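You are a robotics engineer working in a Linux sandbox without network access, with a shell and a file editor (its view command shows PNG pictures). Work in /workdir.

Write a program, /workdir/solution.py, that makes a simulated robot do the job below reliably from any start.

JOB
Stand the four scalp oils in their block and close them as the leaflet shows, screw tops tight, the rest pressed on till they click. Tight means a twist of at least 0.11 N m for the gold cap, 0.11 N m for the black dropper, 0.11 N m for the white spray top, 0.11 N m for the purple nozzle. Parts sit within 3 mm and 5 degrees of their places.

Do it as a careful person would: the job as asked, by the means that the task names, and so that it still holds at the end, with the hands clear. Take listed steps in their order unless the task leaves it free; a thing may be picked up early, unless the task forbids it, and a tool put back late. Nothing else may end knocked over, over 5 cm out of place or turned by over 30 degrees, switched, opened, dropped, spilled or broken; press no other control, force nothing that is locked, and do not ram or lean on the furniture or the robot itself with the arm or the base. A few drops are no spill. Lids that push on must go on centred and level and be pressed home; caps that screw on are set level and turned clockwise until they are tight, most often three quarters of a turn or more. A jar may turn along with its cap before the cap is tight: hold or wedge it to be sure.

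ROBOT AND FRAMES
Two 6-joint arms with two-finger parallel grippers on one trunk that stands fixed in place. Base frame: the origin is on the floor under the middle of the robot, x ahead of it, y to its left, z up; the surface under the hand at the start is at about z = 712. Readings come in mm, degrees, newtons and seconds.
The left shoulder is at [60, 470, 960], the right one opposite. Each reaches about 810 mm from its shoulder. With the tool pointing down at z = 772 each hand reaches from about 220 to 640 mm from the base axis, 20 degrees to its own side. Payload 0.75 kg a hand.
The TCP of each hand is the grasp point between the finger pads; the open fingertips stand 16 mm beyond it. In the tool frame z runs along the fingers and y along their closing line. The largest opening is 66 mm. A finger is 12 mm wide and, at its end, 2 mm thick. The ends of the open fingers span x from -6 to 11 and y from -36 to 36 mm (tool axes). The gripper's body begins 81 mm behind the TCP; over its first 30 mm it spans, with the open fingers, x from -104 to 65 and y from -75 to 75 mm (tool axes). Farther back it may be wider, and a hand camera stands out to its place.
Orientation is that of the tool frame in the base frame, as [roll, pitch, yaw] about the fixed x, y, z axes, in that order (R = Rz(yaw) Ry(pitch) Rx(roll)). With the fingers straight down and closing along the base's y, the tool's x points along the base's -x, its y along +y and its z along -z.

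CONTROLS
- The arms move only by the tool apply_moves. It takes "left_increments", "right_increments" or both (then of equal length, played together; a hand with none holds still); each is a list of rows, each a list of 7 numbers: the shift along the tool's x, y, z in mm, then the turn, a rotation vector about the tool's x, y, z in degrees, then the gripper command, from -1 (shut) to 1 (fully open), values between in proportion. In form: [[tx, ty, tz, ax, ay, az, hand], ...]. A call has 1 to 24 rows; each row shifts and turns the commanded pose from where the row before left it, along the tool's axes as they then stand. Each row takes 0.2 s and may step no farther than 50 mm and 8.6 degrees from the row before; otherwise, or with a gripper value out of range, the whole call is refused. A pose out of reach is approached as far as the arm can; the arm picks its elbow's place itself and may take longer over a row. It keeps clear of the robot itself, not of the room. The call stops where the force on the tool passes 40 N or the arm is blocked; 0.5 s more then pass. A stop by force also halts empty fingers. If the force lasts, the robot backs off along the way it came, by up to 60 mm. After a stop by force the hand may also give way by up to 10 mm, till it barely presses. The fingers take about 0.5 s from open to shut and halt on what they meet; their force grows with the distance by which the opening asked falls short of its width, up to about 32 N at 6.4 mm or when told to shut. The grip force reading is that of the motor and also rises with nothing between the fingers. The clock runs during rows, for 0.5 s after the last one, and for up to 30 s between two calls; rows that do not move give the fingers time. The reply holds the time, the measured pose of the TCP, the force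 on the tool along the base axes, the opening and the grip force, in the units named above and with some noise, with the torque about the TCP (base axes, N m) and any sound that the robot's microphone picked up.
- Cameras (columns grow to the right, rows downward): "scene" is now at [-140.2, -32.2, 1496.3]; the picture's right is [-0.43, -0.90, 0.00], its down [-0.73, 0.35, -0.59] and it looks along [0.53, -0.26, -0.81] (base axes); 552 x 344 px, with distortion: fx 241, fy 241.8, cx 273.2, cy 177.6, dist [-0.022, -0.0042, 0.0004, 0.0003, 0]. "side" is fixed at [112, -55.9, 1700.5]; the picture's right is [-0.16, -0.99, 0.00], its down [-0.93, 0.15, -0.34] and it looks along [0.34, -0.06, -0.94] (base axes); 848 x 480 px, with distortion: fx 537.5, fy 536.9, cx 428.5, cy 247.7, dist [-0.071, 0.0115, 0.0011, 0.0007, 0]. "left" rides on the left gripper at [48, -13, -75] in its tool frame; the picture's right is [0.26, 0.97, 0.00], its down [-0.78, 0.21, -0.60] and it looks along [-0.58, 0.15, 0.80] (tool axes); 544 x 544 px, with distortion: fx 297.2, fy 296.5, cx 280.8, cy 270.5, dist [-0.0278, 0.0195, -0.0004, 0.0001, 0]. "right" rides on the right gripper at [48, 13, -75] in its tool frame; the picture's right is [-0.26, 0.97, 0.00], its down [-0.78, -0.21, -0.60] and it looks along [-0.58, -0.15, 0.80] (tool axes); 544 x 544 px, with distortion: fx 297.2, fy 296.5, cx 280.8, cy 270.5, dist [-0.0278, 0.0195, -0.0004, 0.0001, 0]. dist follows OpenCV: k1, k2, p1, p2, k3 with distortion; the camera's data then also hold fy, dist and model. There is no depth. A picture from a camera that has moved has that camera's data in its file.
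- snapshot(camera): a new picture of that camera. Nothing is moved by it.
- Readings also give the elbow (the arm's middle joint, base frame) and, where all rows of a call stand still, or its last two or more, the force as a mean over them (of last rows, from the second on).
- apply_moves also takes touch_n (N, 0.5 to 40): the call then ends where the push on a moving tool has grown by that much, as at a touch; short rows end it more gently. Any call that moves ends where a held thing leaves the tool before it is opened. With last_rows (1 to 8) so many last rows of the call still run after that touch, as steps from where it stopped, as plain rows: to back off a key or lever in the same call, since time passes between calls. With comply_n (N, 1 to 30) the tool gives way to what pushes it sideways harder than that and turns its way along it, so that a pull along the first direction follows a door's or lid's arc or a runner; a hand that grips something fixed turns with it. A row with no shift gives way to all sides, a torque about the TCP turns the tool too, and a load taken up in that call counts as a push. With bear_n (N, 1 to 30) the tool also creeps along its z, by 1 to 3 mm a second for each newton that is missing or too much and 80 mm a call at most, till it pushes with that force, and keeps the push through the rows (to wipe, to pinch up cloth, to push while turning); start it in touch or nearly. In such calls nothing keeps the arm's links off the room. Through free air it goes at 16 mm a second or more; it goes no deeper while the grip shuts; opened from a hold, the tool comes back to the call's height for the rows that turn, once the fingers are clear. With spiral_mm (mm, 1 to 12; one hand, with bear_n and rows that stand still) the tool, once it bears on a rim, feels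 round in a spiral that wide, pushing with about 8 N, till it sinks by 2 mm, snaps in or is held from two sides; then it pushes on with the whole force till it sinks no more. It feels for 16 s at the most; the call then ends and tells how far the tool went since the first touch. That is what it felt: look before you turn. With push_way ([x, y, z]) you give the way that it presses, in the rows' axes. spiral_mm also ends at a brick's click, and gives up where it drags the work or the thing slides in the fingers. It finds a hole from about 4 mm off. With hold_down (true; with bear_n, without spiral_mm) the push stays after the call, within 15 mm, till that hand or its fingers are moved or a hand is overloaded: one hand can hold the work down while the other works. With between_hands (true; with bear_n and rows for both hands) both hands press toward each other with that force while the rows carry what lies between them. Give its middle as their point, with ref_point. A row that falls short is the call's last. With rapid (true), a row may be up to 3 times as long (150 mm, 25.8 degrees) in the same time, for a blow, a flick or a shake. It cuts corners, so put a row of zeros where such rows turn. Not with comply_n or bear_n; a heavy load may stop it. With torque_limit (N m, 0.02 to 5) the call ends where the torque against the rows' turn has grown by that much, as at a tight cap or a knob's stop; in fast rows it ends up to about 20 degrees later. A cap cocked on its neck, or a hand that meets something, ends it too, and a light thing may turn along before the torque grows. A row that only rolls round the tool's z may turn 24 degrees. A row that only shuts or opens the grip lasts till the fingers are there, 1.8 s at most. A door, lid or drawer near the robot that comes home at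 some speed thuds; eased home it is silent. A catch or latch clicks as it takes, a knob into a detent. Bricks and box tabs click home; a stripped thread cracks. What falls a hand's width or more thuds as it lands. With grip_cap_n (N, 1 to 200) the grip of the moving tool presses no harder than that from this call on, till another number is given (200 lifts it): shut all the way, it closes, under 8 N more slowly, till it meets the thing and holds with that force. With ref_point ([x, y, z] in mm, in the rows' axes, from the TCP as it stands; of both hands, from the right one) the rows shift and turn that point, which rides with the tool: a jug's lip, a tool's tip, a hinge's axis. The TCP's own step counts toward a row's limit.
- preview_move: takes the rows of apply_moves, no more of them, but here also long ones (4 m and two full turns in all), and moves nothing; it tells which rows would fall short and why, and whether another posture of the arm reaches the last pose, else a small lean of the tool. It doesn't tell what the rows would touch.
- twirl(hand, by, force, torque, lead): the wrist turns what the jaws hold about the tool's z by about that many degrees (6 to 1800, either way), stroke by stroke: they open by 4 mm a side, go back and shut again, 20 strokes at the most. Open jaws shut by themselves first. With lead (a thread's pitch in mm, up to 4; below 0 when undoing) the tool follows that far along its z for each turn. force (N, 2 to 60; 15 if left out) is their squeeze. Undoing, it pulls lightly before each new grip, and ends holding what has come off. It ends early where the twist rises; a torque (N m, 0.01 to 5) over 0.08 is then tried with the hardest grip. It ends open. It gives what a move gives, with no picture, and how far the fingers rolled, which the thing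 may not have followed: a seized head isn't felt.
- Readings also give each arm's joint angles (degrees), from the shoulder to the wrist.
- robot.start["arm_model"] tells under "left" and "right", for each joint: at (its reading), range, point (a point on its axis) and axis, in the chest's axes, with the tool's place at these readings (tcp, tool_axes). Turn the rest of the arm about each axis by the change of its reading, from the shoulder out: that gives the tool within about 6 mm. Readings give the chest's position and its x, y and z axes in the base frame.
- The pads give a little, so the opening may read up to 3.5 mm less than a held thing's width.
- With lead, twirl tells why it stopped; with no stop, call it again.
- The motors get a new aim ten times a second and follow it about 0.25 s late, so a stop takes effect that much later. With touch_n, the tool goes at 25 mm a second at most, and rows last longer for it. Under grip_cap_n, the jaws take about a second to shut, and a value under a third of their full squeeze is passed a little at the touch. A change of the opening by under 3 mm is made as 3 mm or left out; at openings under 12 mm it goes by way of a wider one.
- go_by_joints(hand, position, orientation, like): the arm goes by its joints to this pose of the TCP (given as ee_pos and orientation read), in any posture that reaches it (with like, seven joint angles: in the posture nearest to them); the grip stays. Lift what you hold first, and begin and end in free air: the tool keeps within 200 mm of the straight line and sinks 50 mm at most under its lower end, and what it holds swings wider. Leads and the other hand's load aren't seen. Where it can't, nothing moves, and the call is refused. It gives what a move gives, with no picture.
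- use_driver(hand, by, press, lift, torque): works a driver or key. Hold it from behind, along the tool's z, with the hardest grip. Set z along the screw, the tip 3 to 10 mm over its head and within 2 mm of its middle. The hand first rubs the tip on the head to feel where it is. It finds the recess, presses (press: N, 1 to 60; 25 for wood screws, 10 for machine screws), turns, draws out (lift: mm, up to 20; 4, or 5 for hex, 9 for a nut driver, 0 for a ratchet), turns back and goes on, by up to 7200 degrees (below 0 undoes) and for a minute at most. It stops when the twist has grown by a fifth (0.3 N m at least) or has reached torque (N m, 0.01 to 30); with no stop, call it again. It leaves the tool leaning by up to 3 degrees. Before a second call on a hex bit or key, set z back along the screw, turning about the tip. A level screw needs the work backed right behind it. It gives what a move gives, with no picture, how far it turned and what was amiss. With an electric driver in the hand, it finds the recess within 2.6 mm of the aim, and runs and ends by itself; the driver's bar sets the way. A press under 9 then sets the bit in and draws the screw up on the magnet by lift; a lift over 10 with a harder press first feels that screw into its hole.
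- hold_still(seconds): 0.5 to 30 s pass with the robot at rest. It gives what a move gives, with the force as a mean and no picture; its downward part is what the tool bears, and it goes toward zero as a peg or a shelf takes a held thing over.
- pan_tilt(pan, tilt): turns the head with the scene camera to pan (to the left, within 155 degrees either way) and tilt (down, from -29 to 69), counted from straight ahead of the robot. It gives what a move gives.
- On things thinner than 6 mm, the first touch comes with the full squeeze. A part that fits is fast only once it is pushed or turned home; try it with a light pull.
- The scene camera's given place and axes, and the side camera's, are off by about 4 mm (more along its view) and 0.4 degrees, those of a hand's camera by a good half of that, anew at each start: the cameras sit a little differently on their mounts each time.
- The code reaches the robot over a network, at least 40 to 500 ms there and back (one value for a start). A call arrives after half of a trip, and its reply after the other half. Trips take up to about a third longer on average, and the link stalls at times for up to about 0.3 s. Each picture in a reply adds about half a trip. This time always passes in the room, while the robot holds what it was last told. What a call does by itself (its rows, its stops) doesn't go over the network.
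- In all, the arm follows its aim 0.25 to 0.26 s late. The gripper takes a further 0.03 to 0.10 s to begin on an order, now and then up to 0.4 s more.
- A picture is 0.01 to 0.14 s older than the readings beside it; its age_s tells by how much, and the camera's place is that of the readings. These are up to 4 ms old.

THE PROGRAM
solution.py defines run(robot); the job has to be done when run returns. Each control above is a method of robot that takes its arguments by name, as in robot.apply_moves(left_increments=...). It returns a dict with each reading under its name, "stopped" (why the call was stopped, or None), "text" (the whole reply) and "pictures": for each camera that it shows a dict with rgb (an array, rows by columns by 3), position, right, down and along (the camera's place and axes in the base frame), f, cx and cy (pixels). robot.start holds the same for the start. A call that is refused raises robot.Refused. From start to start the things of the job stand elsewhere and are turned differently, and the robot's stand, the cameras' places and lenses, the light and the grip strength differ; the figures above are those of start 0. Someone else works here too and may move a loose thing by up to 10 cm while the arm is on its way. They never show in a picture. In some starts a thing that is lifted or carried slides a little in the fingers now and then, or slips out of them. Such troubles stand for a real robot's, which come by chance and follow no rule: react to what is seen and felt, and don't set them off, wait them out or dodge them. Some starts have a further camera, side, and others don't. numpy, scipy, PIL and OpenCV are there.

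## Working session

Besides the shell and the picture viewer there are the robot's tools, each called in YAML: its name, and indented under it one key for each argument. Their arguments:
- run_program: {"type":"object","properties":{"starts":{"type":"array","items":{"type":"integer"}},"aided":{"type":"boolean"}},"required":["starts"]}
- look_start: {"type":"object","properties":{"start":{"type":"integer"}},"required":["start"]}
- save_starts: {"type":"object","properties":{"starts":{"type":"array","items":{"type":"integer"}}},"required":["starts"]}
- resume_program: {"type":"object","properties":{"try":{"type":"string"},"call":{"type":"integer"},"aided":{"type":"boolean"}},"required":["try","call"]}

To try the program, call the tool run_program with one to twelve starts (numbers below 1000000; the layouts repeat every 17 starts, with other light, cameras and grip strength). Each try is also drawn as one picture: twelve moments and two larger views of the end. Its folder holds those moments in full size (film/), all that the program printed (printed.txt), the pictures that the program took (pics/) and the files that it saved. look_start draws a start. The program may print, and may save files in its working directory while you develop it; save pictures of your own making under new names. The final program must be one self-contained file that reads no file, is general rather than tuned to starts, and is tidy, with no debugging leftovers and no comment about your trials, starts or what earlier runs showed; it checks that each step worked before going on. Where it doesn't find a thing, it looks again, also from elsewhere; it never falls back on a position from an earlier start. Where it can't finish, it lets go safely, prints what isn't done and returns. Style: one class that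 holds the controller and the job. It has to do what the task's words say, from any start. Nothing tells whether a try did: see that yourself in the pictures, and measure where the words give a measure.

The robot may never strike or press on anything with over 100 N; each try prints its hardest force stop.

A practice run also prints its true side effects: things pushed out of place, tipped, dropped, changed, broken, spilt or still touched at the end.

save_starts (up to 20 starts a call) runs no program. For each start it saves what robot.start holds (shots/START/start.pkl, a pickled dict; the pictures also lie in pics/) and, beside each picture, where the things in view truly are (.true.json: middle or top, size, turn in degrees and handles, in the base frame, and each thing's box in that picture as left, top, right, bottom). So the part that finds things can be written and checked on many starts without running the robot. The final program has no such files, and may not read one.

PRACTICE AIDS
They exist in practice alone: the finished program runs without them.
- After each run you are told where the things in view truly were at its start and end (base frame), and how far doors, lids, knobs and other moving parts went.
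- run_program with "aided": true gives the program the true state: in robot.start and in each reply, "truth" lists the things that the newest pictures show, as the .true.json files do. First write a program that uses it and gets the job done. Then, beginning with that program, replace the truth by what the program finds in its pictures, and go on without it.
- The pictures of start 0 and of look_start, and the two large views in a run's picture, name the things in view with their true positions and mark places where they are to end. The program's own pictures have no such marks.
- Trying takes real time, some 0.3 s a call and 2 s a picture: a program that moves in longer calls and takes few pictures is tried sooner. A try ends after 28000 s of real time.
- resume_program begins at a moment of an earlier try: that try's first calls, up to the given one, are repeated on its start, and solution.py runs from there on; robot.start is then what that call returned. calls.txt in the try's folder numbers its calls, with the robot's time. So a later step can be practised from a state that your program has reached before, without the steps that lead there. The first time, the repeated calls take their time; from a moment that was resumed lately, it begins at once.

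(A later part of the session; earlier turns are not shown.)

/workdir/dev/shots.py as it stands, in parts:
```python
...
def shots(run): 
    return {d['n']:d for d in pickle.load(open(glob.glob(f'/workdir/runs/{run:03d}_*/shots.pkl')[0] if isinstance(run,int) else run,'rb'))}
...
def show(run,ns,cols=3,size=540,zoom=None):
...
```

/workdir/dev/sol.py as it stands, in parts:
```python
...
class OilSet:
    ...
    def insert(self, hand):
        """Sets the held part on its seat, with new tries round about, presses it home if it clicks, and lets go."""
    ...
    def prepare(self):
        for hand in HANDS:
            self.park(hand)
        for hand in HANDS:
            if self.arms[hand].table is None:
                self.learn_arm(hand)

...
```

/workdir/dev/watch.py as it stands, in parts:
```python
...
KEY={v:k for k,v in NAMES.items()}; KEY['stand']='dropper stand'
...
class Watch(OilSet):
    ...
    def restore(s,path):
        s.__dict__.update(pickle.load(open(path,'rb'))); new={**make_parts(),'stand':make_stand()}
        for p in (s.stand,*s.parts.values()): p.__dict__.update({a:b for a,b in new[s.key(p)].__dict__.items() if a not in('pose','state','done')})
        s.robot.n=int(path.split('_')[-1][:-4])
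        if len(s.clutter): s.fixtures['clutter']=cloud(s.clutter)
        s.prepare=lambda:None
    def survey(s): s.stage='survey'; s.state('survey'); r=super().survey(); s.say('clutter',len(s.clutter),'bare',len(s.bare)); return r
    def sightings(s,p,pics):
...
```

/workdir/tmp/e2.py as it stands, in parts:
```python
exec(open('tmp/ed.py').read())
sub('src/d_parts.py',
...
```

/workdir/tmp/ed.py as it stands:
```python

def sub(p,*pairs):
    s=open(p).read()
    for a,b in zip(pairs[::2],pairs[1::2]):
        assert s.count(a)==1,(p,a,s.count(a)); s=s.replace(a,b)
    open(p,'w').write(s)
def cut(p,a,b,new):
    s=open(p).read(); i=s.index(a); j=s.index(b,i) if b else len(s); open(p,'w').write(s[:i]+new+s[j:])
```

resume_program:
  try: "022_start5"
  call: 511
  aided: true

```text
start 5: the program crashed; ended at 806 s after 0 calls; force stops 0; side effects: none; picture: runs/024_start5/film.png
truly, at the start (base frame, mm): brown square bottle middle [444.0, 304.0, 752.0], turned 31.0 degrees; blue square bottle middle [570.0, 216.0, 752.0], turned 146.0 degrees; green square bottle middle [618.0, 338.0, 760.0], turned -14.0 degrees; pink square bottle middle [317.0, 157.0, 762.0], turned -107.0 degrees; roller ball plug middle [409.0, -142.0, 795.0], turned 13.0 degrees; gold cap middle [590.0, 107.0, 724.0], turned -65.0 degrees; black dropper middle [422.0, -196.0, 787.0], turned 13.0 degrees; white spray top middle [435.0, -249.0, 776.0], turned 13.0 degrees; clear spray cover middle [313.0, 62.0, 724.0], turned 140.0 degrees; purple nozzle middle [290.0, -161.0, 723.0], turned -65.0 degrees; red tip cap middle [530.0, -261.0, 719.0], turned 71.0 degrees; dropper stand middle [422.0, -196.0, 752.0], turned -77.0 degrees; marble bottle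 block middle [446.0, 90.0, 729.0], turned -90.0 degrees; brass leg middle [296.0, -400.0, 765.0], turned 0.0 degrees; brass leg middle [296.0, -450.0, 765.0], turned 0.0 degrees
truly, at the end (base frame, mm): brown square bottle middle [446.0, 186.0, 760.0], turned -1.0 degrees; blue square bottle middle [447.0, 124.0, 760.0], turned 90.0 degrees; green square bottle middle [447.0, 60.0, 768.0], turned -90.0 degrees; pink square bottle middle [446.0, -7.0, 770.0], turned -90.0 degrees; roller ball plug middle [409.0, -142.0, 795.0], turned 13.0 degrees; gold cap middle [590.0, 107.0, 724.0], turned -65.0 degrees; black dropper middle [422.0, -196.0, 787.0], turned 13.0 degrees; white spray top middle [435.0, -249.0, 776.0], turned 13.0 degrees; clear spray cover middle [313.0, 62.0, 724.0], turned 140.0 degrees; purple nozzle middle [290.0, -161.0, 723.0], turned -65.0 degrees; red tip cap middle [530.0, -261.0, 719.0], turned 71.0 degrees; marble bottle block middle [446.0, 90.0, 729.0], turned -90.0 degrees; dropper stand middle [422.0, -196.0, 752.0], turned -77.0 degrees; brass leg middle [296.0, -500.0, 765.0], turned 0.0 degrees; brass leg middle [296.0, -450.0, 765.0], turned 0.0 degrees; brass leg middle [296.0, -550.0, 765.0], turned 0.0 degrees
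calls 511 pics 0 sim 805.7 real 0 cpu 0
Traceback (most recent call last):
  File "solution.py", line 4, in run
    s=Watch(robot); s.restore('/workdir/runs/022_start5/state_511.pkl'); s.go()
                                                                         ~~~~^^
  File "/workdir/dev/watch.py", line 96, in go
    try: s.work()
         ~~~~~~^^
  File "/workdir/dev/sol.py", line 1831, in work
    self.assemble()
    ~~~~~~~~~~~~~^^
  File "/workdir/dev/sol.py", line 1825, in assemble
    self.persist(self.fetch_early, part)
    ~~~~~~~~~~~~^^^^^^^^^^^^^^^^^^^^^^^^
  File "/workdir/dev/watch.py", line 93, in persist
    return super().persist(wrapped,*a,**k)
           ~~~~~~~~~~~~~~~^^^^^^^^^^^^^^^^
  File "/workdir/dev/sol.py", line 1809, in persist
    return step(*arguments)
  File "/workdir/dev/watch.py", line 91, in wrapped
    try: return step(*a)
                ~~~~^^^^
  File "/workdir/dev/watch.py", line 84, in fetch_early
    if p is s.parts['brown']: s.state('fetch')
                              ~~~~~~~^^^^^^^^^
  File "/workdir/dev/watch.py", line 37, in state
    pickle.dump(d,open(f'state_{s.robot.n}.pkl','wb')); s.say('== state',name)
    ~~~~~~~~~~~^^^^^^^^^^^^^^^^^^^^^^^^^^^^^^^^^^^^^^^
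AttributeError: Can't get local object 'Watch.restore.<locals>.<lambda>'
```

```bash
cd /workdir; python3 - <<'EOF'
exec(open('tmp/ed.py').read())
sub('dev/watch.py',"        s.prepare=lambda:None\n","        s.restored=True\n    restored=False\n    def prepare(s):\n        if not s.restored: super().prepare()\n")
EOF
python3 -c "import pyflakes" ; python3 -c "import pylint"
```

```text
Traceback (most recent call last):
  File "<string>", line 1, in <module>
    import pyflakes
ModuleNotFoundError: No module named 'pyflakes'
Traceback (most recent call last):
  File "<string>", line 1, in <module>
    import pylint
ModuleNotFoundError: No module named 'pylint'
```

resume_program:
  try: "022_start5"
  call: 511
  aided: true

```text
start 5: the program ran to its end; ended at 5180 s after 3373 calls; force stops 0; side effects: none; picture: runs/025_start5/film.png
truly, at the start (base frame, mm): brown square bottle middle [444.0, 304.0, 752.0], turned 31.0 degrees; blue square bottle middle [570.0, 216.0, 752.0], turned 146.0 degrees; green square bottle middle [618.0, 338.0, 760.0], turned -14.0 degrees; pink square bottle middle [317.0, 157.0, 762.0], turned -107.0 degrees; roller ball plug middle [409.0, -142.0, 795.0], turned 13.0 degrees; gold cap middle [590.0, 107.0, 724.0], turned -65.0 degrees; black dropper middle [422.0, -196.0, 787.0], turned 13.0 degrees; white spray top middle [435.0, -249.0, 776.0], turned 13.0 degrees; clear spray cover middle [313.0, 62.0, 724.0], turned 140.0 degrees; purple nozzle middle [290.0, -161.0, 723.0], turned -65.0 degrees; red tip cap middle [530.0, -261.0, 719.0], turned 71.0 degrees; dropper stand middle [422.0, -196.0, 752.0], turned -77.0 degrees; marble bottle block middle [446.0, 90.0, 729.0], turned -90.0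 degrees; brass leg middle [296.0, -400.0, 765.0], turned 0.0 degrees; brass leg middle [296.0, -450.0, 765.0], turned 0.0 degrees
truly, at the end (base frame, mm): brown square bottle middle [446.0, 186.0, 760.0], turned 2.0 degrees; blue square bottle middle [446.0, 124.0, 760.0], turned 92.0 degrees; green square bottle middle [446.0, 60.0, 768.0], turned -89.0 degrees; pink square bottle middle [447.0, -5.0, 770.0], turned -90.0 degrees; roller ball plug middle [446.0, 186.0, 803.0], turned 98.0 degrees; gold cap middle [446.0, 186.0, 803.0], turned 166.0 degrees; black dropper middle [446.0, 124.0, 782.0], turned 141.0 degrees; white spray top middle [446.0, 60.0, 787.0], turned 122.0 degrees; clear spray cover middle [446.0, 60.0, 832.0], turned -142.0 degrees; purple nozzle middle [273.0, 63.0, 723.0], turned 31.0 degrees; red tip cap middle [530.0, -261.0, 719.0], turned 71.0 degrees; brass leg middle [296.0, -500.0, 765.0], turned 0.0 degrees; brass leg middle [296.0, -450.0, 765.0], turned 0.0 degrees; brass leg middle [296.0, -550.0, 765.0], turned 0.0 degrees; brass leg middle [296.0, -400.0, 765.0], turned 0.0 degrees; leg block middle [296.0, -475.0, 722.0], turned -90.0 degrees
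882 s: the gold cap was not gripped
1575 s: the black dropper would not go on
2018 s: the black dropper would not go on
2047 s: the black dropper is not where it was
2561 s: the black dropper would not go on
2592 s: the black dropper is not where it was
3265 s: the white spray top would not go on
3575 s: the white spray top left the fingers
4330 s: the purple nozzle would not go on
4359 s: the purple nozzle is not where it was
4741 s: the purple nozzle would not go on
4768 s: the purple nozzle is not where it was
5145 s: the purple nozzle would not go on
5171 s: the purple nozzle is not where it was
Stopped: a step failed too often
Not done: purple nozzle, red tip cap
calls 3884 pics 658 sim 5179.6 real 2336 cpu 232
```

```bash
cd /workdir; grep -v "seat \|  sight" runs/025_start5/log.txt | sed -n 1,135p | cut -c1-190
```

```text
511/806 == state fetch
511/806 == state plug
511/806 plan plug left lean 45 w 16 set [447. 187. 800.] cost 6.3 0.1s
513/810   refit s1.11 v0.73 [0.6 0.5 0.3] err [1.6 0.4 0.8] tilt 0/0 
516/814   refit s0.69 v1.37 [ 0.1 -0.1 -0.1] err [0.7 1.2 0.7] tilt 0/0 
523/824 picked gap 15.1 18.4
525/828   load s0.73 [-0.8 -0.3 -0.4] err [ 0.3  0.4 -0.2] tilt 1/3 
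527/830   load s0.80 [-0.9 -0.2 -1. ] err [-0.1 -0.2 -0.1] tilt 1/3 
529/833   load s0.85 [-1.2  0.3 -1.9] err [ 0.8  1.4 -0.2] tilt 2/3 
532/836   load s0.96 [-1.6  0.9 -2.9] err [ 1.   1.1 -0.2] tilt 1/4 
541/847     sink True 5.8:[1.  1.6 4.7] 3.5:[0.6 1.7 1.7] 1.0:[1.2 1.1 1.4]
543/849     sink False 0.5:[1.5 0.8 1.4] -2.0:[1.8 0.3 1.1]
544/849   load s0.74 [-1.1  0.2 -1.8] err [ 0.3  0.4 -1.1] tilt 0/3 
544/849 set_on plug [-0.  0.] True
545/849   ! apply_moves ['heard: snap'] 
545/851     push 20 [-0.3  0.  -1.8] [-2.6, 1.6, 14.8]
545/851 press True [-0.3  0.  -1.8] [-2.6, 1.6, 14.8]
553/865 seated plug 2.0 err [ 0.3 -0.3  0.2] tilt 0/0 
553/865 == state gold
553/865 plan gold left lean -70 w 25 set [447. 187. 791.] cost 10.6 2.1s
555/871   refit s1.18 v1.00 [-0.   0.1 -0.4] err [-0.9  0.5 -0.5] tilt 90/89 dyaw -0
558/874   refit s0.59 v1.98 [ 0.1  0.  -0.3] err [ 51.2 -60.5  -0.8] tilt 90/89 dyaw 9
564/882 FAILED Failed('the gold cap was not gripped') ['mount', 'mount', 'transfer', 'pick', 'pick']
564/882 MAKE SAFE NoneType: None
566/885 == state survey
621/965 clutter 10912 bare 353
628/984 located gold lying err [-0.9  0.1 -0. ] tilt 90/89 dyaw 0
628/984 == state gold
628/984 plan gold left lean 85 w 25 set [447. 187. 791.] cost 6.6 0.1s
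631/993   refit s1.17 v1.00 [ 0.1  0.3 -0. ] err [-0.8  0.4 -0.1] tilt 90/89 dyaw -0
634/997   refit s1.03 v2.00 [-0.   0.   0.3] err [-0.9  0.4  0.2] tilt 90/89 dyaw 0
641/1007 picked gap 24.4 22.5
643/1012   load s0.71 [-1.4 -0.9 -0.1] err [-0.2  0.8  0.3] tilt 0/1 
645/1015   load s0.72 [-1.4 -0.9 -0.3] err [-0.1  0.5 -0.2] tilt 0/1 
647/1017   load s0.73 [-1.4 -0.9 -0.3] err [ 0.2  0.6 -0.1] tilt 0/1 
650/1021   load s0.58 [-1.4 -0.9 -0.3] err [ 0.5  0.4 -0.4] tilt 0/0 
657/1030     sink False 15.8:[ 2.7  0.2 17.4]
657/1030   loosen
658/1030   load s0.52 [-2.1 -0.1 -2.6] err [ 0.1 -0.2  0.4] tilt 2/0 
658/1030 set_on gold [-0.  0.] False
661/1034   load s0.69 [-1.8 -0.7  2.3] err [0.1 0.3 0.4] tilt 5/2 
663/1037   load s0.70 [-1.7 -0.7  2.5] err [-0.1 -0.1  0.5] tilt 5/2 
665/1039   load s0.69 [-1.7 -0.8  2.6] err [ 0.1 -0.3  0.5] tilt 6/2 
673/1048   load s0.57 [-1.7 -0.8  2.6] err [0.1 0.  0.5] tilt 0/3 
680/1057     sink False 15.8:[ 2.2  0.9 17.4]
680/1057   loosen
681/1057   load s0.56 [-2.5  0.3 -4.8] err [-0.4 -0.4  0.7] tilt 7/3 
681/1057 set_on gold [ 0. -0.] False
684/1061   load s0.70 [-1.8 -0.7  2.5] err [0.5 0.3 0.3] tilt 8/4 
686/1064   load s0.75 [-1.7 -0.8  2.5] err [0.1 0.2 0.2] tilt 8/4 
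688/1066   load s0.68 [-1.7 -0.8  2.4] err [-0.2  0.6  0.9] tilt 8/5 
691/1070   load s0.52 [-1.8 -0.8  2.7] err [0.4 0.5 0.9] tilt 1/3 
698/1079     sink True 15.8:[ 0.3  1.2 12.8]
700/1080   load s0.47 [-1.8 -0.8  2.5] err [0.1 0.5 0.2] tilt 0/3 
709/1090     sink True 6.8:[0.7 1.  6.3] 4.5:[0.2 1.  3.3] 2.0:[0.7 1.1 1.6]
711/1092     sink False 0.5:[0.9 0.9 1.6] -2.0:[0.9 0.6 1.5]
712/1092   load s0.58 [-1.9 -0.6  2.5] err [0.6 0.1 0.1] tilt 1/1 
712/1092 set_on gold [0.6 0.8] True
716/1099 strokes left lean 0 span 165 score 1.1
718/1105 seated gold 2.4 err [ 1.3  1.3 -1.7] tilt 2/0 
724/1121   stroke -165 gap 24.7 [-0.05, 0.03, 0.04]
730/1140   stroke -165 gap 23.7 [-0.15, 0.0, 0.07]
736/1159   stroke -165 gap 24.4 [-0.05, 0.03, 0.04]
742/1170   ! apply_moves  stopped in row 5 (left hand): the torque grew by the amount asked; the commanded pose is n
742/1172   stroke -28 gap 23.9 [-0.03, -0.05, 0.0]
747/1178   ! apply_moves  stopped in row 4 (left hand): the torque grew by the amount asked; the commanded pose is n
747/1180   stroke -13 gap 23.7 [-0.06, -0.12, -0.15]
756/1194 seated gold 0.6 err [-0.1  0.1  0.5] tilt 0/0 
756/1194 == state dropper
756/1194 plan dropper right lean 45 w 26 set [447. 125. 791.] cost 7.5 0.1s
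759/1201   refit s1.66 v1.00 [0.1 0.1 0.3] err [ 1.1 -0.7  0.7] tilt 0/0 
762/1204   refit s1.49 v1.97 [-0.3 -0.   0.2] err [ 0.9 -0.7  0.8] tilt 0/0 
769/1215 picked gap 25.0 23.2
771/1218   load s1.44 [ 0.5 -0.2  0.1] err [0.9 0.6 1.2] tilt 1/2 
773/1220   load s1.44 [ 0.5 -0.3  0.1] err [1.2 0.8 1. ] tilt 2/2 
775/1223   load s1.44 [ 0.5 -0.3  0. ] err [ 0.7 -0.2  0.3] tilt 1/2 
788/1236   load s1.44 [ 0.5 -0.3 -0.1] err [ 0.6 -0.1  0.6] tilt 0/1 
797/1247     sink True 60.8:[ 4.2  1.3 57. ] 58.5:[ 4.4  2.6 57.2] 56.0:[ 4.2  2.3 54.7]
804/1254   load s1.43 [ 0.5 -0.3 -0.1] err [0.1 0.4 0.4] tilt 0/1 
811/1262     sink False 6.8:[3.8 3.4 9.3]
811/1262   loosen
812/1262   load s1.44 [ 0.4 -0.2  0.5] err [ 0.7 -0.3  0.5] tilt 0/1 
812/1262 set_on dropper [-0.  0.] False
815/1268   load s1.44 [ 0.4 -0.2  0.6] err [ 1.5 -0.1  0.8] tilt 0/1 
817/1270   load s1.43 [ 0.4 -0.2  0.5] err [1.1 0.2 1.2] tilt 1/1 
819/1272   load s1.43 [ 0.4 -0.2  0.7] err [1.  0.2 1. ] tilt 0/1 
832/1286   load s1.43 [ 0.4 -0.2  0.7] err [1.5 0.  0.8] tilt 0/1 
841/1296     sink True 60.8:[ 4.6 -0.5 56. ] 58.5:[ 4.8 -0.2 54.1] 56.0:[ 5.1  0.4 53.6]
848/1303   load s1.43 [ 0.4 -0.2  0.7] err [1.  0.6 0.4] tilt 0/1 
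855/1312     sink False 6.8:[3.4 3.6 9.3]
855/1312   loosen
856/1312   load s1.43 [ 0.4 -0.2  1.2] err [1.2 0.7 0.4] tilt 0/1 
856/1312 set_on dropper [ 0. -0.] False
859/1317   load s1.43 [ 0.5 -0.2  1.6] err [1.3 0.6 0.4] tilt 1/2 
861/1319   load s1.42 [ 0.5 -0.2  1.6] err [0.6 0.4 0.9] tilt 1/2 
863/1321   load s1.42 [ 0.5 -0.2  1.6] err [ 1.1  0.3 -0. ] tilt 1/2 
876/1336   load s1.42 [ 0.5 -0.2  1.6] err [ 0.7 -0.2  0.6] tilt 0/1 
883/1344     sink False 60.8:[ 6.   2.6 62.3]
883/1344   loosen
884/1344   load s1.43 [ 0.6 -0.2  2.3] err [0.7 0.7 0.8] tilt 0/1 
884/1344 set_on dropper [0.6 0.8] False
887/1348   load s1.43 [ 0.5 -0.2  2.2] err [ 0.9 -0.1  1.2] tilt 0/1 
889/1350   load s1.43 [ 0.5 -0.2  2.2] err [1.2 0.4 0.1] tilt 1/1 
891/1353   load s1.42 [ 0.5 -0.2  2.1] err [1.  0.6 0.5] tilt 0/1 
904/1366   load s1.42 [ 0.5 -0.2  2.2] err [0.3 0.6 0.1] tilt 0/1 
913/1377     sink True 60.8:[ 5.2  1.6 57.8] 58.5:[ 5.5  2.3 56.8] 56.0:[ 5.3  2.2 55.3]
920/1384   load s1.41 [ 0.6 -0.2  2.2] err [ 1.  -0.2  0.7] tilt 0/1 
927/1392     sink False 6.8:[4.5 1.8 9.2]
927/1392   loosen
928/1392   load s1.44 [ 0.5 -0.2  1.6] err [0.9 1.2 0.3] tilt 1/0 
928/1392 set_on dropper [-1.2 -0.2] False
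931/1397   load s1.42 [ 0.5 -0.2  1.8] err [1.7 0.5 1.3] tilt 0/1 
933/1399   load s1.43 [ 0.5 -0.2  1.8] err [1.2 0.9 0.9] tilt 1/1 
935/1402   load s1.43 [ 0.5 -0.2  1.8] err [1.3 0.2 0.9] tilt 0/1 
948/1416   load s1.42 [ 0.5 -0.2  1.9] err [ 1.1 -0.1  1.1] tilt 0/1 
955/1424     sink False 60.8:[ 6.5  1.6 62.5]
955/1424   loosen
956/1424   load s1.42 [ 0.5 -0.2  1.9] err [1.4 0.8 0.1] tilt 1/1 
956/1424 set_on dropper [ 1.3 -0.8] False
959/1428   load s1.41 [ 0.5 -0.2  1.9] err [1.6 0.2 0.3] tilt 0/1 
961/1430   load s1.43 [ 0.5 -0.2  1.8] err [1.5 0.9 0.3] tilt 1/1 
963/1433   load s1.41 [ 0.5 -0.2  2. ] err [1.2 0.6 0.9] tilt 1/1 
976/1447   load s1.42 [ 0.5 -0.2  1.8] err [1.5 0.7 0.8] tilt 0/1 
985/1457     sink True 60.8:[ 4.   1.  57.4] 58.5:[ 3.2  0.2 53.5] 56.0:[ 3.1  0.  51. ]
992/1464   load s1.43 [ 0.5 -0.2  1.8] err [ 0.9 -0.4  0.3] tilt 0/1 
999/1473     sink False 6.8:[4.9 2.4 9.3]
999/1473   loosen
1000/1473   load s1.42 [ 0.5 -0.2  1.9] err [1.2 0.4 0.4] tilt 0/1 
1000/1473 set_on dropper [-0.5  1.7] False
1003/1478   load s1.42 [ 0.5 -0.2  1.9] err [0.7 0.6 0.2] tilt 1/1 
1005/1480   load s1.43 [ 0.5 -0.2  2. ] err [1.2 0.5 1. ] tilt 1/1 
1007/1482   load s1.43 [ 0.5 -0.2  2. ] err [1.1 0.4 0.2] tilt 1/1 
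1020/1496   load s1.43 [ 0.5 -0.2  2. ] err [1.7 0.7 1. ] tilt 0/1 
1029/1506     sink True 60.8:[ 3.   0.7 54.4] 58.5:[ 3.3  1.3 53. ] 56.0:[ 3.6  1.4 51.3]
1036/1513   load s1.35 [ 0.5 -0.2  2. ] err [0.9 0.2 0.4] tilt 0/1 
```

```bash
cd /workdir; python3 - <<'EOF'
import sys; sys.path.insert(0,'/workdir/dev')
from shots import *
S=shots(25); last=None
for n,d in S.items():
    t=d['seen'].get('gold cap')
    if t and n<640 and (t['centre'],t['yaw'])!=last: last=(t['centre'],t['yaw']); print(n,d['reply']['time_s'],last)
show(25,[555,558,650,657+1,804,812],cols=3,size=500)
EOF
grep -v "seat \|  sight\|load s" runs/025_start5/log.txt | awk -F/ '$1>1040' | cut -c1-150 | grep -v "sink True\|loosen\|set_on.*False" | head -150
```

```text
513 810.1 ([590.0, 107.0, 724.0], -65.0)
558 874.4 ([538.0, 168.0, 724.0], -74.0)
1043/1522     sink False 6.8:[4.9 2.2 9.3]
1087/1572     sink False 6.8:[4.4 2.7 8.6]
1089/1575 FAILED Failed('the black dropper would not go on') ['mount', 'mount', 'transfer', 'insert']
1089/1575 MAKE SAFE NoneType: None
1108/1599     sink False 1.5:[3.2 1.7 0.1] -1.0:[3.9 2.  0.2] -3.5:[ 5.4  2.8 -0.4]
1112/1605 == state dropper
1112/1605 plan dropper right lean 45 w 26 set [447. 125. 791.] cost 7.5 0.2s
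1114/1606   refit s1.66 v1.00 [7.5 3.6 0.1] err [ 0.4 -0.1  0.9] tilt 0/0 
1117/1610   refit s1.51 v1.97 [-0.2  0.   0.1] err [ 0.3 -0.1  1. ] tilt 0/0 
1124/1620 picked gap 24.7 22.3
1166/1667     sink False 6.8:[3.5 3.5 9.2]
1210/1718     sink False 6.8:[3.8 2.4 9.1]
1254/1768     sink False 6.8:[5.5 2.5 9.4]
1298/1817     sink False 6.8:[5.2 2.5 8.9]
1342/1866     sink False 6.8:[5.5 3.7 9.8]
1386/1916     sink False 6.8:[6.4 3.1 9.4]
1430/1966     sink False 6.8:[4.7 3.6 9.1]
1474/2015     sink False 6.8:[5.4 3.3 9.2]
1476/2018 FAILED Failed('the black dropper would not go on') ['mount', 'mount', 'transfer', 'insert']
1476/2018 MAKE SAFE NoneType: None
1493/2039     sink False 1.5:[7.8 1.1 6.1]
1497/2045 == state dropper
1497/2045 plan dropper right lean 45 w 26 set [447. 125. 791.] cost 7.5 0.2s
1499/2047   refit s0.00 v1.00 [0. 0. 0.] err [-130.7 -110.1   64. ] tilt 0/87 dyaw -47
1499/2047 FAILED Failed('the black dropper is not where it was') ['mount', 'mount', 'transfer', 'pick', 'pick', 'refit', 'refit']
1499/2047 MAKE SAFE NoneType: None
1501/2051 == state survey
1557/2133 clutter 11191 bare 347
1561/2142 located stand standing err [ 1.  -0.6  0.3] tilt 0/0 
1576/2183 located dropper lying err [ 0.7  0.6 -2.1] tilt 79/87 dyaw 171
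1581/2196 located spray racked err [1.1 0.1 1.4] tilt 0/0 
1581/2196 == state dropper
1581/2196 plan dropper right lean 60 w 13.4 set [447. 125. 791.] cost 10.3 2.8s
1583/2204   refit s1.38 v1.00 [-0.2 -1.4 -0.4] err [ 0.6 -0.8 -2.4] tilt 79/87 dyaw 171
1586/2208   refit s1.07 v1.98 [ 0.4  0.5 -1.4] err [ 0.8 -1.6 -3.8] tilt 79/87 dyaw 170
1593/2218 picked gap 12.5 16.0
1635/2268     sink False 6.8:[5.4 3.5 8.3]
1679/2318     sink False 6.8:[4.1 3.3 8.8]
1723/2367     sink False 6.8:[5.7 2.5 8.6]
1767/2418     sink False 6.8:[5.  3.7 8.8]
1812/2468     sink False 6.8:[5.3 3.2 8.1] 4.5:[5.5 4.  7.5]
1847/2509     sink False 60.8:[ 5.9  2.3 63.1]
1891/2557     sink False 6.8:[5.6 2.8 8.4]
1893/2561 FAILED Failed('the black dropper would not go on') ['mount', 'mount', 'transfer', 'insert']
1893/2561 MAKE SAFE NoneType: None
1910/2584 == state dropper
1910/2584 plan dropper left lean 85 w 26 set [447. 125. 791.] cost 6.9 0.1s
1913/2592   refit s0.17 v1.00 [ 3.4 -0.3  0. ] err [-16.   -6.7  -1. ] tilt 79/90 dyaw -175
1913/2592 FAILED Failed('the black dropper is not where it was') ['mount', 'mount', 'transfer', 'pick', 'pick', 'refit', 'refit']
1913/2592 MAKE SAFE NoneType: None
1915/2596 == state survey
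1971/2680 clutter 10311 bare 345
1975/2693 located dropper lying err [ 0.2 -0.2 -2.7] tilt 79/90 dyaw 179
1975/2693 == state dropper
1975/2693 plan dropper left lean 90 w 26 set [447. 125. 791.] cost 7.3 0.1s
1978/2702   refit s0.96 v1.00 [-0.2  0.5 -0.2] err [ 0.1  0.4 -2.9] tilt 79/90 dyaw 179
1981/2706   refit s1.48 v1.89 [ 0.6 -1.1 -0.6] err [ 0.1 -0.5  1.1] tilt 91/90 dyaw 180
1986/2714 picked gap 25.0 22.8
2016/2751     sink False 0.5:[-0.1 -0.9  0.7] -2.0:[ 0.7 -1.1  0.6]
2017/2751 set_on dropper [-0. -0.] True
2021/2757 strokes left lean 0 span 165 score 1.1
2023/2762 seated dropper 4.3 err [0.2 0.4 0.4] tilt 0/0 
2027/2773   stroke -165 gap 24.7 [-0.01, -0.02, 0.02]
2033/2790   stroke -165 gap 24.7 [0.07, 0.12, 0.02]
2039/2807   stroke -165 gap 25.2 [0.07, 0.06, -0.03]
2044/2816   ! apply_moves  stopped in row 5 (left hand): the torque grew by the amount asked; the commanded pose is n
2044/2819   stroke -33 gap 24.4 [-0.15, -0.15, 0.04]
2049/2825   ! apply_moves  stopped in row 3 (left hand): the torque grew by the amount asked; the commanded pose is n
2049/2827   stroke -6 gap 24.7 [0.04, 0.08, -0.14]
2058/2840 seated dropper 0.2 err [0.6 0.2 0.3] tilt 0/0 
2058/2840 == state spray
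2058/2840 plan spray right lean 35 w 27.5 set [447.  61. 808.] cost 4.8 0.1s
2061/2849   refit s1.29 v1.00 [-0.1  0.1  0.6] err [0.9 0.2 2. ] tilt 0/0 
2064/2853   refit s1.26 v2.00 [-0.1 -0.1  0. ] err [0.9 0.1 2. ] tilt 0/0 
2071/2864 picked gap 27.0 23.1
2113/2911     sink False 6.3:[5.3 2.4 9.3]
2157/2962     sink False 6.3:[5.  2.  8.9]
2201/3012     sink False 6.3:[6.1 2.3 9.1]
2245/3062     sink False 6.3:[5.6 2.4 8.8]
2289/3112     sink False 6.3:[4.7 2.3 9. ]
2333/3162     sink False 6.3:[6.8 2.9 9.1]
2377/3212     sink False 6.3:[5.3 2.7 8.2]
2421/3262     sink False 6.3:[5.  3.6 8.5]
2423/3265 FAILED Failed('the white spray top would not go on') ['mount', 'mount', 'transfer', 'insert']
2423/3265 MAKE SAFE NoneType: None
2440/3290 == state spray
2440/3290 plan spray right lean 40 w 27.5 set [447.  61. 808.] cost 5.1 0.1s
2442/3292   refit s0.53 v1.00 [ 2.2 -1.1 -0.1] err [ 0.5 -2.2 -2.8] tilt 80/90 dyaw -179
2445/3296   refit s0.54 v1.93 [-0.2  0.3 -1.2] err [ 0.  -2.1 -4. ] tilt 80/90 dyaw -179
2452/3306 picked gap 26.0 22.9
2478/3338     sink False 74.3:[ 6.1  2.9 75.9]
2522/3386     sink False 6.3:[5.4 2.4 8.6]
2566/3435     sink False 6.3:[5.7 1.1 8.7]
2610/3485     sink False 6.3:[5.9 3.2 8.5]
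2654/3534     sink False 6.3:[4.8 3.  9. ]
2687/3575 FAILED Failed('the white spray top left the fingers') ['mount', 'mount', 'transfer', 'insert', 'set_on', 'set_on', 'poise', 'settle', 'move'
2687/3575 MAKE SAFE NoneType: None
2688/3575   ! apply_moves ['heard: thud'] 
2689/3578 == state survey
2745/3662 clutter 11193 bare 347
2756/3695 located spray None False
2756/3695 == state survey
2811/3777 clutter 9560 bare 345
2816/3793 located spray lying err [ 1.7  1.6 -2.7] tilt 80/87 dyaw 177
2816/3793 == state spray
2816/3793 plan spray left lean 105 w 27.5 lying [503. 406. 726.] cost 12.7 2.3s
2818/3799   refit s0.63 v0.97 [-0.5  0.4 -0.2] err [-0.1 -0.2 -2.9] tilt 80/87 dyaw -178
2821/3803   refit s0.88 v2.00 [ 0.7 -0.4 -0.7] err [ 0.6  0.3 -0.1] tilt 87/87 dyaw -180
2828/3813 picked gap 26.0 22.8
2836/3826     sink False 1.5:[1.8 0.3 0.6] -1.0:[ 2.2  0.  -0.7] -3.5:[ 2.9 -0.1 -0.9]
2840/3831 plan spray left lean 40 w 27.5 set [447.  61. 808.] cost 5.1 0.1s
2842/3835   refit s0.54 v1.00 [ 0.8  4.7 -0.1] err [-0.9  2.6 -0.9] tilt 80/87 dyaw 178
2845/3839   refit s0.69 v2.00 [-1.9 -1.9 -6.3] err [-3.4  0.9 -7.2] tilt 80/87 dyaw 177
2852/3848 picked gap 27.0 22.5
2868/3870     sink False 74.3:[ 0.2 -0.3 76.2]
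2898/3904     sink False 0.5:[-0.   1.6  0.5] -2.0:[0.2 0.9 0.5]
2899/3904 set_on spray [0. 0.] True
2903/3910 strokes left lean 0 span 165 score 1.9
2905/3914 seated spray 4.3 err [0.8 0.4 0.7] tilt 0/0 
2911/3928   stroke -165 gap 26.5 [-0.1, -0.06, 0.03]
2915/3944   stroke -165 gap 27.0 [-0.06, 0.03, 0.0]
2919/3961   stroke -165 gap 26.8 [-0.25, -0.17, -0.02]
2925/3972   ! apply_moves  stopped in row 5 (left hand): the torque grew by the amount asked; the commanded pose is n
2925/3974   stroke -30 gap 27.0 [0.11, 0.16, 0.0]
2930/3980   ! apply_moves  stopped in row 3 (left hand): the torque grew by the amount asked; the commanded pose is n
2930/3982   stroke -9 gap 27.0 [0.17, 0.12, -0.22]
2939/3996 seated spray -0.2 err [0.6 0.2 1. ] tilt 0/0 
2939/3996 == state cover
2939/3996 plan cover left lean 10 w 24 set [447.  61. 821.] cost 4.1 0.1s
2942/4005   refit s0.81 v1.00 [ 0.1 -0.1  0. ] err [-0.2 -0.9  1.8] tilt 0/0 
2945/4009   refit s0.72 v2.00 [-0.3 -0.  -0.6] err [-0.5 -0.9  1.3] tilt 0/0 
2948/4014 picked gap 22.6 9.9
2969/4040     sink False 5.7:[-0.1  0.8  4.7] 0.5:[0.2 0.1 1.1] -2.0:[ 0.6 -0.5  1. ]
2970/4040 set_on cover [-0.  0.] True
2971/4042     push 10 [ 0.1 -0.3 -0.2] [-1.6, 1.6, 9.5]
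2972/4042   ! apply_moves ['heard: snap'] 
2972/4043     push 14 [-0.3  0.3 -1. ] [1.3, -1.4, 12.0]
2972/4043 press True [-0.2  0.  -1.2] [1.3, -1.4, 12.0]
2980/4056 seated cover 0.2 err [ 0.9 -0.1  0.2] tilt 1/0 
2980/4056 == state nozzle
2980/4056 plan nozzle right lean -70 w 30 set [447.  -5. 811.] cost 7.1 0.1s
2983/4065   refit s0.96 v1.00 [0.4 0.4 0.2] err [1.  0.2 0.9] tilt 110/110 dyaw -0
2986/4069   refit s0.68 v2.00 [ 0.2 -0.1 -0.2] err [1.2 0.1 0.8] tilt 110/110 dyaw -0
2993/4079 picked gap 27.8 23.1
3020/4113     sink False 6.8:[8.2 3.2 9.5]
3048/4144     sink False 6.8:[7.8 2.8 9.1]
3076/4175     sink False 6.8:[6.6 4.3 9.2]
3104/4206     sink False 6.8:[8.  2.6 9.4]
3132/4236     sink False 6.8:[7.6 2.9 8.9]
3160/4266     sink False 6.8:[8.2 3.8 9.6]
```

View /workdir/tmp/a.png

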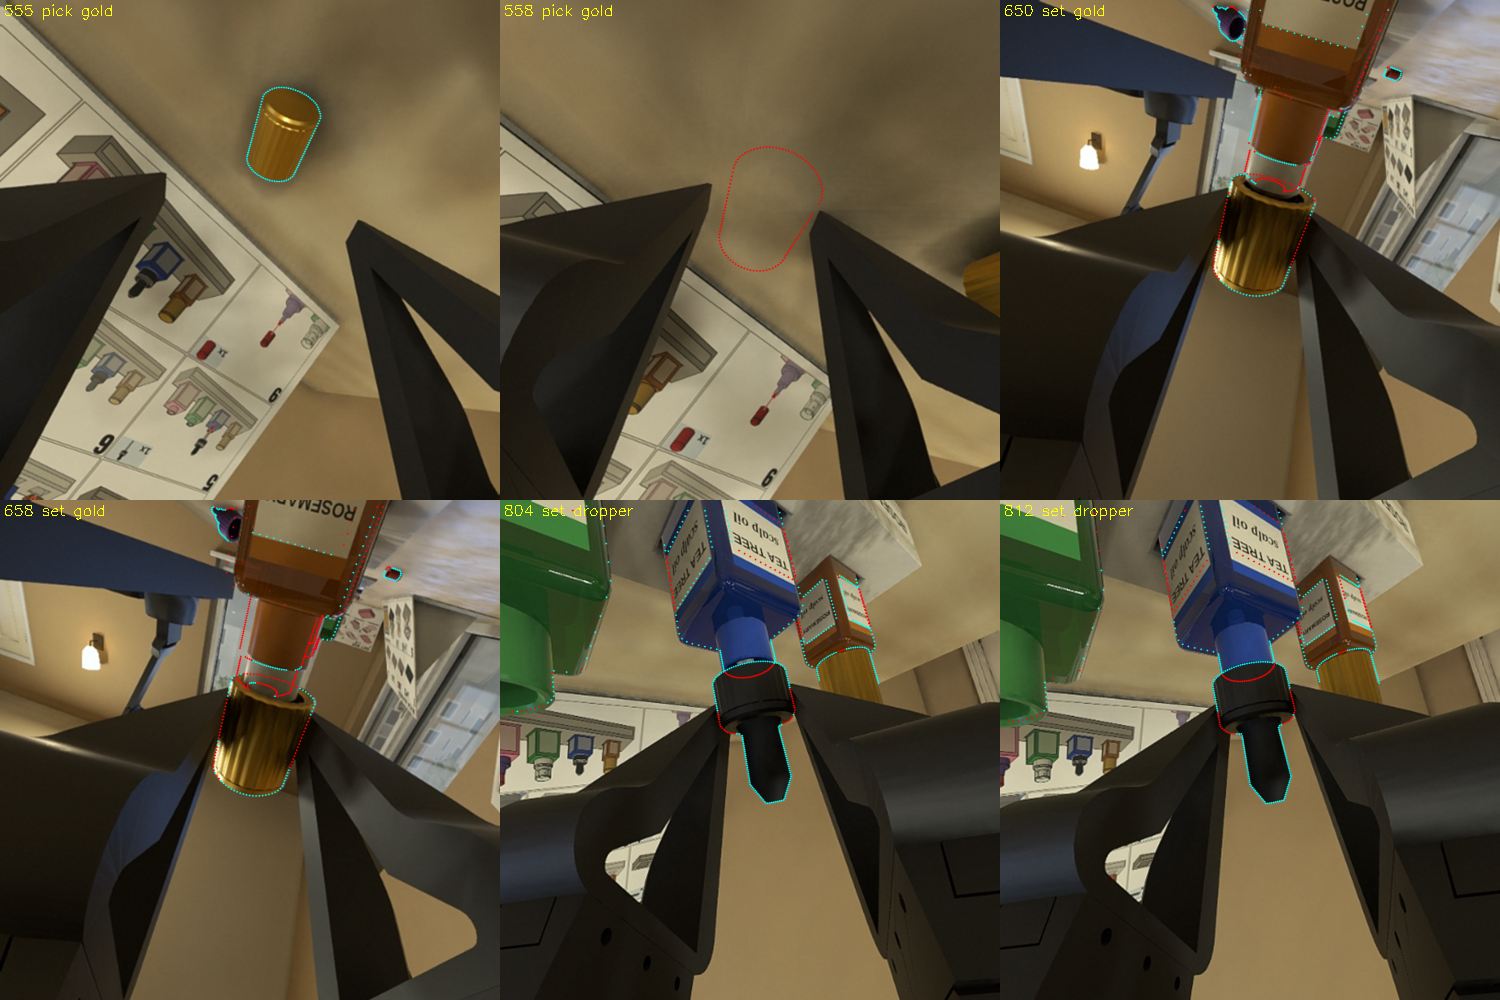

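```bash
cd /workdir; for r in 017 018 019; do echo "== $r"; cut -c1-150 runs/${r}_start5/printed.txt | head -48; done
```

```text
== 017
gold None [447.0, 185.0, 807.0] -46.0 0 gap 37.7 0.0 [ 0.7 -1.  -3. ] [-0.02 -0.08  0.09] []
brown None [447.0, 185.0, 760.0] 0.0 0 gap 37.7 0.0 [ 0.7 -1.  -3. ] [-0.02 -0.08  0.09] []
left 0.0
held [447.07 185.2  808.08] [447.0, 186.0, 807.0] -46.0 0 gap 24.2 22.1 [ 3.96 -3.22  1.48] [0.07 0.19 0.01] []
saved goldheld t 421.9
[-37.29  36.5   83.28   3.4   60.58 -32.88]
0 -45 -45.1 [449.0, 184.0, 808.0] -61.0 2 [0.14, 0.09, 0.05] 14.0 []
0 -30 -30.1 [448.0, 184.0, 809.0] -76.0 2 [-0.09, -0.15, 0.02] 13.6 []
0 -15 -15.1 [448.0, 184.0, 809.0] -91.0 2 [-0.01, 0.07, 0.03] 13.7 []
0 0 -0.3 [447.0, 184.0, 809.0] -106.0 2 [-0.06, 0.19, 0.06] 13.4 []
0 15 15.3 [447.0, 184.0, 809.0] -121.0 1 [-0.24, -0.1, -0.01] 12.9 []
0 30 30.4 [447.0, 184.0, 810.0] -137.0 1 [-0.16, 0.1, 0.06] 13.1 []
0 45 45.1 [447.0, 185.0, 810.0] -151.0 1 [-0.04, 0.27, 0.05] 13.0 []
0 60 60.5 [447.0, 185.0, 810.0] -167.0 1 [-0.08, 0.19, 0.09] 12.5 []
1 -45 -45.0 [450.0, 184.0, 807.0] -179.0 3 [0.01, 0.08, 0.01] 19.4 []
1 -30 -30.1 [450.0, 184.0, 807.0] 166.0 3 [-0.04, 0.04, 0.03] 20.4 []
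1 -15 -15.0 [449.0, 184.0, 807.0] 151.0 2 [0.02, 0.11, 0.02] 19.6 []
1 0 0.1 [448.0, 185.0, 807.0] 137.0 2 [0.02, 0.02, 0.04] 19.0 []
1 15 15.3 [448.0, 185.0, 808.0] 122.0 2 [-0.17, -0.05, -0.01] 14.5 []
1 30 30.0 [449.0, 185.0, 808.0] 108.0 2 [-0.02, 0.08, 0.03] 14.4 []
1 45 45.0 [448.0, 185.0, 808.0] 94.0 1 [-0.06, 0.08, 0.05] 14.1 []
1 60 60.4 [449.0, 185.0, 808.0] 79.0 2 [-0.06, 0.1, 0.05] 13.6 []
2 -45 -45.2 [449.0, 184.0, 806.0] 64.0 3 [-0.01, 0.06, 0.06] 22.0 []
2 -30 -29.9 [449.0, 184.0, 806.0] 49.0 3 [0.03, 0.08, 0.04] 22.3 []
2 -15 -15.1 [448.0, 184.0, 806.0] 34.0 2 [0.04, 0.12, 0.03] 21.2 []
2 0 -0.1 [448.0, 185.0, 806.0] 19.0 2 [0.14, 0.21, 0.06] 21.0 []
2 15 14.7 [448.0, 185.0, 806.0] 4.0 2 [-0.22, -0.04, 0.08] 20.9 []
2 30 30.0 [448.0, 185.0, 807.0] -11.0 1 [-0.12, 0.05, 0.02] 21.1 []
2 45 45.2 [447.0, 185.0, 807.0] -26.0 1 [0.07, 0.21, 0.01] 21.1 []
2 60 60.0 [447.0, 184.0, 806.0] -41.0 2 [-0.05, 0.33, 0.08] 21.0 []
3 -45 -45.1 [450.0, 185.0, 805.0] -56.0 3 [-0.12, -0.09, 0.04] 20.1 []
3 -30 -30.1 [450.0, 184.0, 805.0] -72.0 3 [0.05, 0.15, 0.06] 19.3 []
3 -15 -15.1 [450.0, 185.0, 805.0] -87.0 3 [-0.2, -0.06, 0.06] 19.2 []
3 0 0.0 [449.0, 184.0, 805.0] -103.0 3 [0.05, 0.16, 0.02] 14.1 []
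3 15 15.1 [449.0, 184.0, 805.0] -118.0 3 [-0.16, -0.04, 0.0] 14.5 []
3 30 30.0 [449.0, 184.0, 805.0] -133.0 2 [-0.24, -0.01, 0.05] 13.3 []
3 45 45.0 [449.0, 184.0, 805.0] -149.0 2 [-0.02, 0.19, 0.01] 13.7 []
3 60 60.4 [448.0, 184.0, 805.0] -164.0 2 [-0.03, 0.06, 0.02] 13.6 []
4 -45 -44.9 [450.0, 183.0, 804.0] -179.0 3 [0.02, -0.01, 0.01] 22.5 []
4 -30 -30.3 [449.0, 183.0, 804.0] 166.0 3 [0.06, 0.14, 0.04] 22.3 []
4 -15 -15.6 [449.0, 184.0, 804.0] 152.0 3 [-0.1, 0.09, 0.16] 21.8 []
4 0 -1.2 [449.0, 185.0, 804.0] 140.0 2 [-0.04, 0.02, 0.24] 22.2 []
4 15 13.1 [448.0, 185.0, 804.0] 131.0 1 [-0.12, 0.0, 0.25] 21.1 []
4 30 28.1 [447.0, 186.0, 804.0] 131.0 0 [-0.1, -0.06, 0.33] 22.0 []
4 45 44.3 [447.0, 186.0, 803.0] 131.0 0 [0.06, 0.17, 0.16] 21.1 []
4 60 58.2 [447.0, 187.0, 803.0] 131.0 1 [-0.05, -0.01, 0.36] 21.1 []
== 018
-45 132.0 [-0.02, 0.09, 0.25] 22.6 []
-30 131.0 [0.08, 0.13, 0.35] 23.2 []
-15 131.0 [-0.05, 0.0, 0.18] 22.9 []
gold None [447.0, 186.0, 803.0] 132.0 0 gap 38.5 0.1 [-0.1 -1.  -3. ] [-0.13 -0.09  0.  ] []
plan dropper right 45 set [447.54 124.73 791.  ] 7.5
lifted [ 421.68 -194.72  856.99] [421.0, -195.0, 859.0] 13.0 1 gap 25.2 22.4 [-0.4 -0.4 -3.4] [ 0.08 -0.04  0.12] []
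fix [-1.3   0.31  0.79]
55 [445.92 123.85 841.35] [446.0, 124.0, 842.0] 136.0 0 gap 25.2 23.0 [0.6 1.6 0.8] [-0.08  0.11 -0.09] []
30 [446.46 123.78 816.04] [447.0, 124.0, 816.0] 135.0 1 gap 25.2 23.2 [1.3 1.6 1.8] [-0.13  0.08 -0.07] []
14 [446.71 123.45 800.26] [447.0, 123.0, 800.0] 135.0 1 gap 25.2 22.8 [0.3 1.1 1.4] [-0.12  0.07 -0.07] []
8 [446.84 122.49 794.03] [447.0, 122.0, 795.0] 135.0 1 gap 25.2 22.8 [-0.6 -1.4  2.3] [-0.08  0.06 -0.05] []
4 [445.96 122.45 787.59] [446.0, 122.0, 788.0] 135.0 1 gap 25.2 22.1 [-4.2 -8.   1.7] [ 0.04 -0.04  0.  ] []
0 [446.14 124.38 786.92] [447.0, 124.0, 788.0] 136.0 1 gap 25.2 22.5 [-3.1 -6.   1.5] [-0.09  0.04 -0.01] []
-4 [446.51 125.37 785.85] [447.0, 125.0, 786.0] 135.0 0 gap 25.2 22.9 [-4.6 -8.3  5.9] [-0.18  0.16 -0.09] []
dropper None [447.0, 125.0, 786.0] 135.0 0 gap 38.2 0.0 [ 4.5  9.1 -2.3] [ 0.09 -0.05  0.08] []
saved dropper t 623.1
left 29.999999999999996 [-562.5 -652.5] 4.833101089411866
[[ -52.77   55.     54.29   29.14   87.24 -121.17]
 [ -47.49   31.09  101.27   35.01   23.36  -47.48]]
0 [0.14 0.09 0.09] [447.0, 124.0, 786.0] 46.0 0 24.4 22.2 []
1 [0.17 0.15 0.07] [446.0, 124.0, 785.0] -44.0 1 25.0 22.9 []
2 [0.15 0.08 0.1 ] [446.0, 124.0, 784.0] -132.0 1 24.4 22.7 []
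3 [0.12 0.11 0.04] [445.0, 124.0, 784.0] 138.0 1 25.2 22.6 []
4 [0.11 0.13 0.12] [445.0, 124.0, 783.0] 49.0 1 24.7 22.4 []
5 [0.13 0.09 0.19] [445.0, 125.0, 782.0] -40.0 1 25.2 22.5 []
6 [0.3  0.26 0.08] [440.0, 127.0, 785.0] -45.0 8 20.5 9.9 []
7 [ 0.18 -0.02 -0.  ] [442.0, 126.0, 783.0] -45.0 5 17.4 1.3 ['stopped in row 4 (left hand): the held thing left the tool; the commanded pose is now t
8 [0.2  0.19 0.08] [452.0, 124.0, 783.0] -45.0 6 18.7 0.1 []
== 019
left 40.0 [-217.5 -277.5] 6.014895525112461
[[ -56.86   53.26   62.01   41.31   82.15 -116.64]
 [ -53.17   32.75  103.47   69.81   30.17  -97.34]]
0 0.10 0.17 -60 [447.0, 124.0, 786.0] 76.0 1 25.0 []
1 -0.12 0.14 -59 [447.0, 124.0, 785.0] 17.0 0 25.0 []
2 -0.14 0.19 -60 [446.0, 124.0, 785.0] -43.0 0 24.7 []
3 -0.10 0.15 -59 [447.0, 124.0, 784.0] -102.0 0 25.0 []
4 -0.09 0.13 -60 [446.0, 124.0, 784.0] -162.0 0 25.0 []
5 -0.14 0.14 -60 [446.0, 124.0, 783.0] 138.0 0 24.7 []
6 -0.00 0.21 -60 [446.0, 125.0, 783.0] 78.0 1 25.2 []
7 -0.01 0.14 -60 [446.0, 124.0, 782.0] 19.0 0 25.0 []
8 -0.11 -0.11 -50 [446.0, 125.0, 784.0] -31.0 0 24.7 ['stopped in row 8 (left hand): the torque grew by the amount asked; the commanded pose is now th
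9 -0.16 -0.10 -17 [446.0, 125.0, 784.0] -40.0 1 24.7 ['stopped in row 3 (left hand): the torque grew by the amount asked; the commanded pose is now th
10 0.05 -0.28 -6 [446.0, 124.0, 785.0] -42.0 0 25.2 ['stopped in row 3 (left hand): the torque grew by the amount asked; the commanded pose is now the
11 0.09 -0.11 -26 [446.0, 125.0, 784.0] -46.0 1 24.7 ['stopped in row 5 (left hand): the torque grew by the amount asked; the commanded pose is now th
12 -0.09 -0.24 -4 [446.0, 124.0, 785.0] -42.0 1 25.2 ['stopped in row 3 (left hand): the torque grew by the amount asked; the commanded pose is now th
13 -0.13 -0.27 -6 [446.0, 124.0, 785.0] -42.0 0 25.2 ['stopped in row 3 (left hand): the torque grew by the amount asked; the commanded pose is now th
saved dropper2 t 771.3
```

```bash
cd /workdir; cat > tmp/turns.py <<'EOF'
import sys; sys.path.insert(0,'/workdir/dev')
from shots import *
S=shots(int(sys.argv[1]) if sys.argv[1].isdigit() else sys.argv[1])
for cap,b in (('gold','brown'),('dropper','blue'),('spray','green'),('nozzle','pink')):
    L=[(n,d['stage'],d['seen'][KEY[cap]]['yaw'],d['seen'][KEY[b]]['yaw'],d['seen'][KEY[cap]]['centre'][2]) for n,d in S.items() if d['stage'] in('screw '+cap,'inspect '+cap) and KEY[cap] in d['seen'] and KEY[b] in d['seen']]
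    if L: print(cap,L,'turn',360+((L[0][2]-L[0][3])-(L[-1][2]-L[-1][3]))%360)
EOF
python3 tmp/turns.py 25
```

```text
gold [(718, 'screw gold', -20.0, 0.0, 807.0), (754, 'inspect gold', 166.0, 2.0, 803.0), (756, 'inspect gold', 166.0, 2.0, 803.0)] turn 536.0
dropper [(2023, 'screw dropper', -47.0, 90.0, 786.0), (2056, 'inspect dropper', 141.0, 92.0, 782.0), (2058, 'inspect dropper', 141.0, 92.0, 782.0)] turn 534.0
spray [(2905, 'screw spray', -64.0, -90.0, 792.0), (2937, 'inspect spray', 123.0, -88.0, 787.0), (2939, 'inspect spray', 123.0, -88.0, 787.0)] turn 535.0
```

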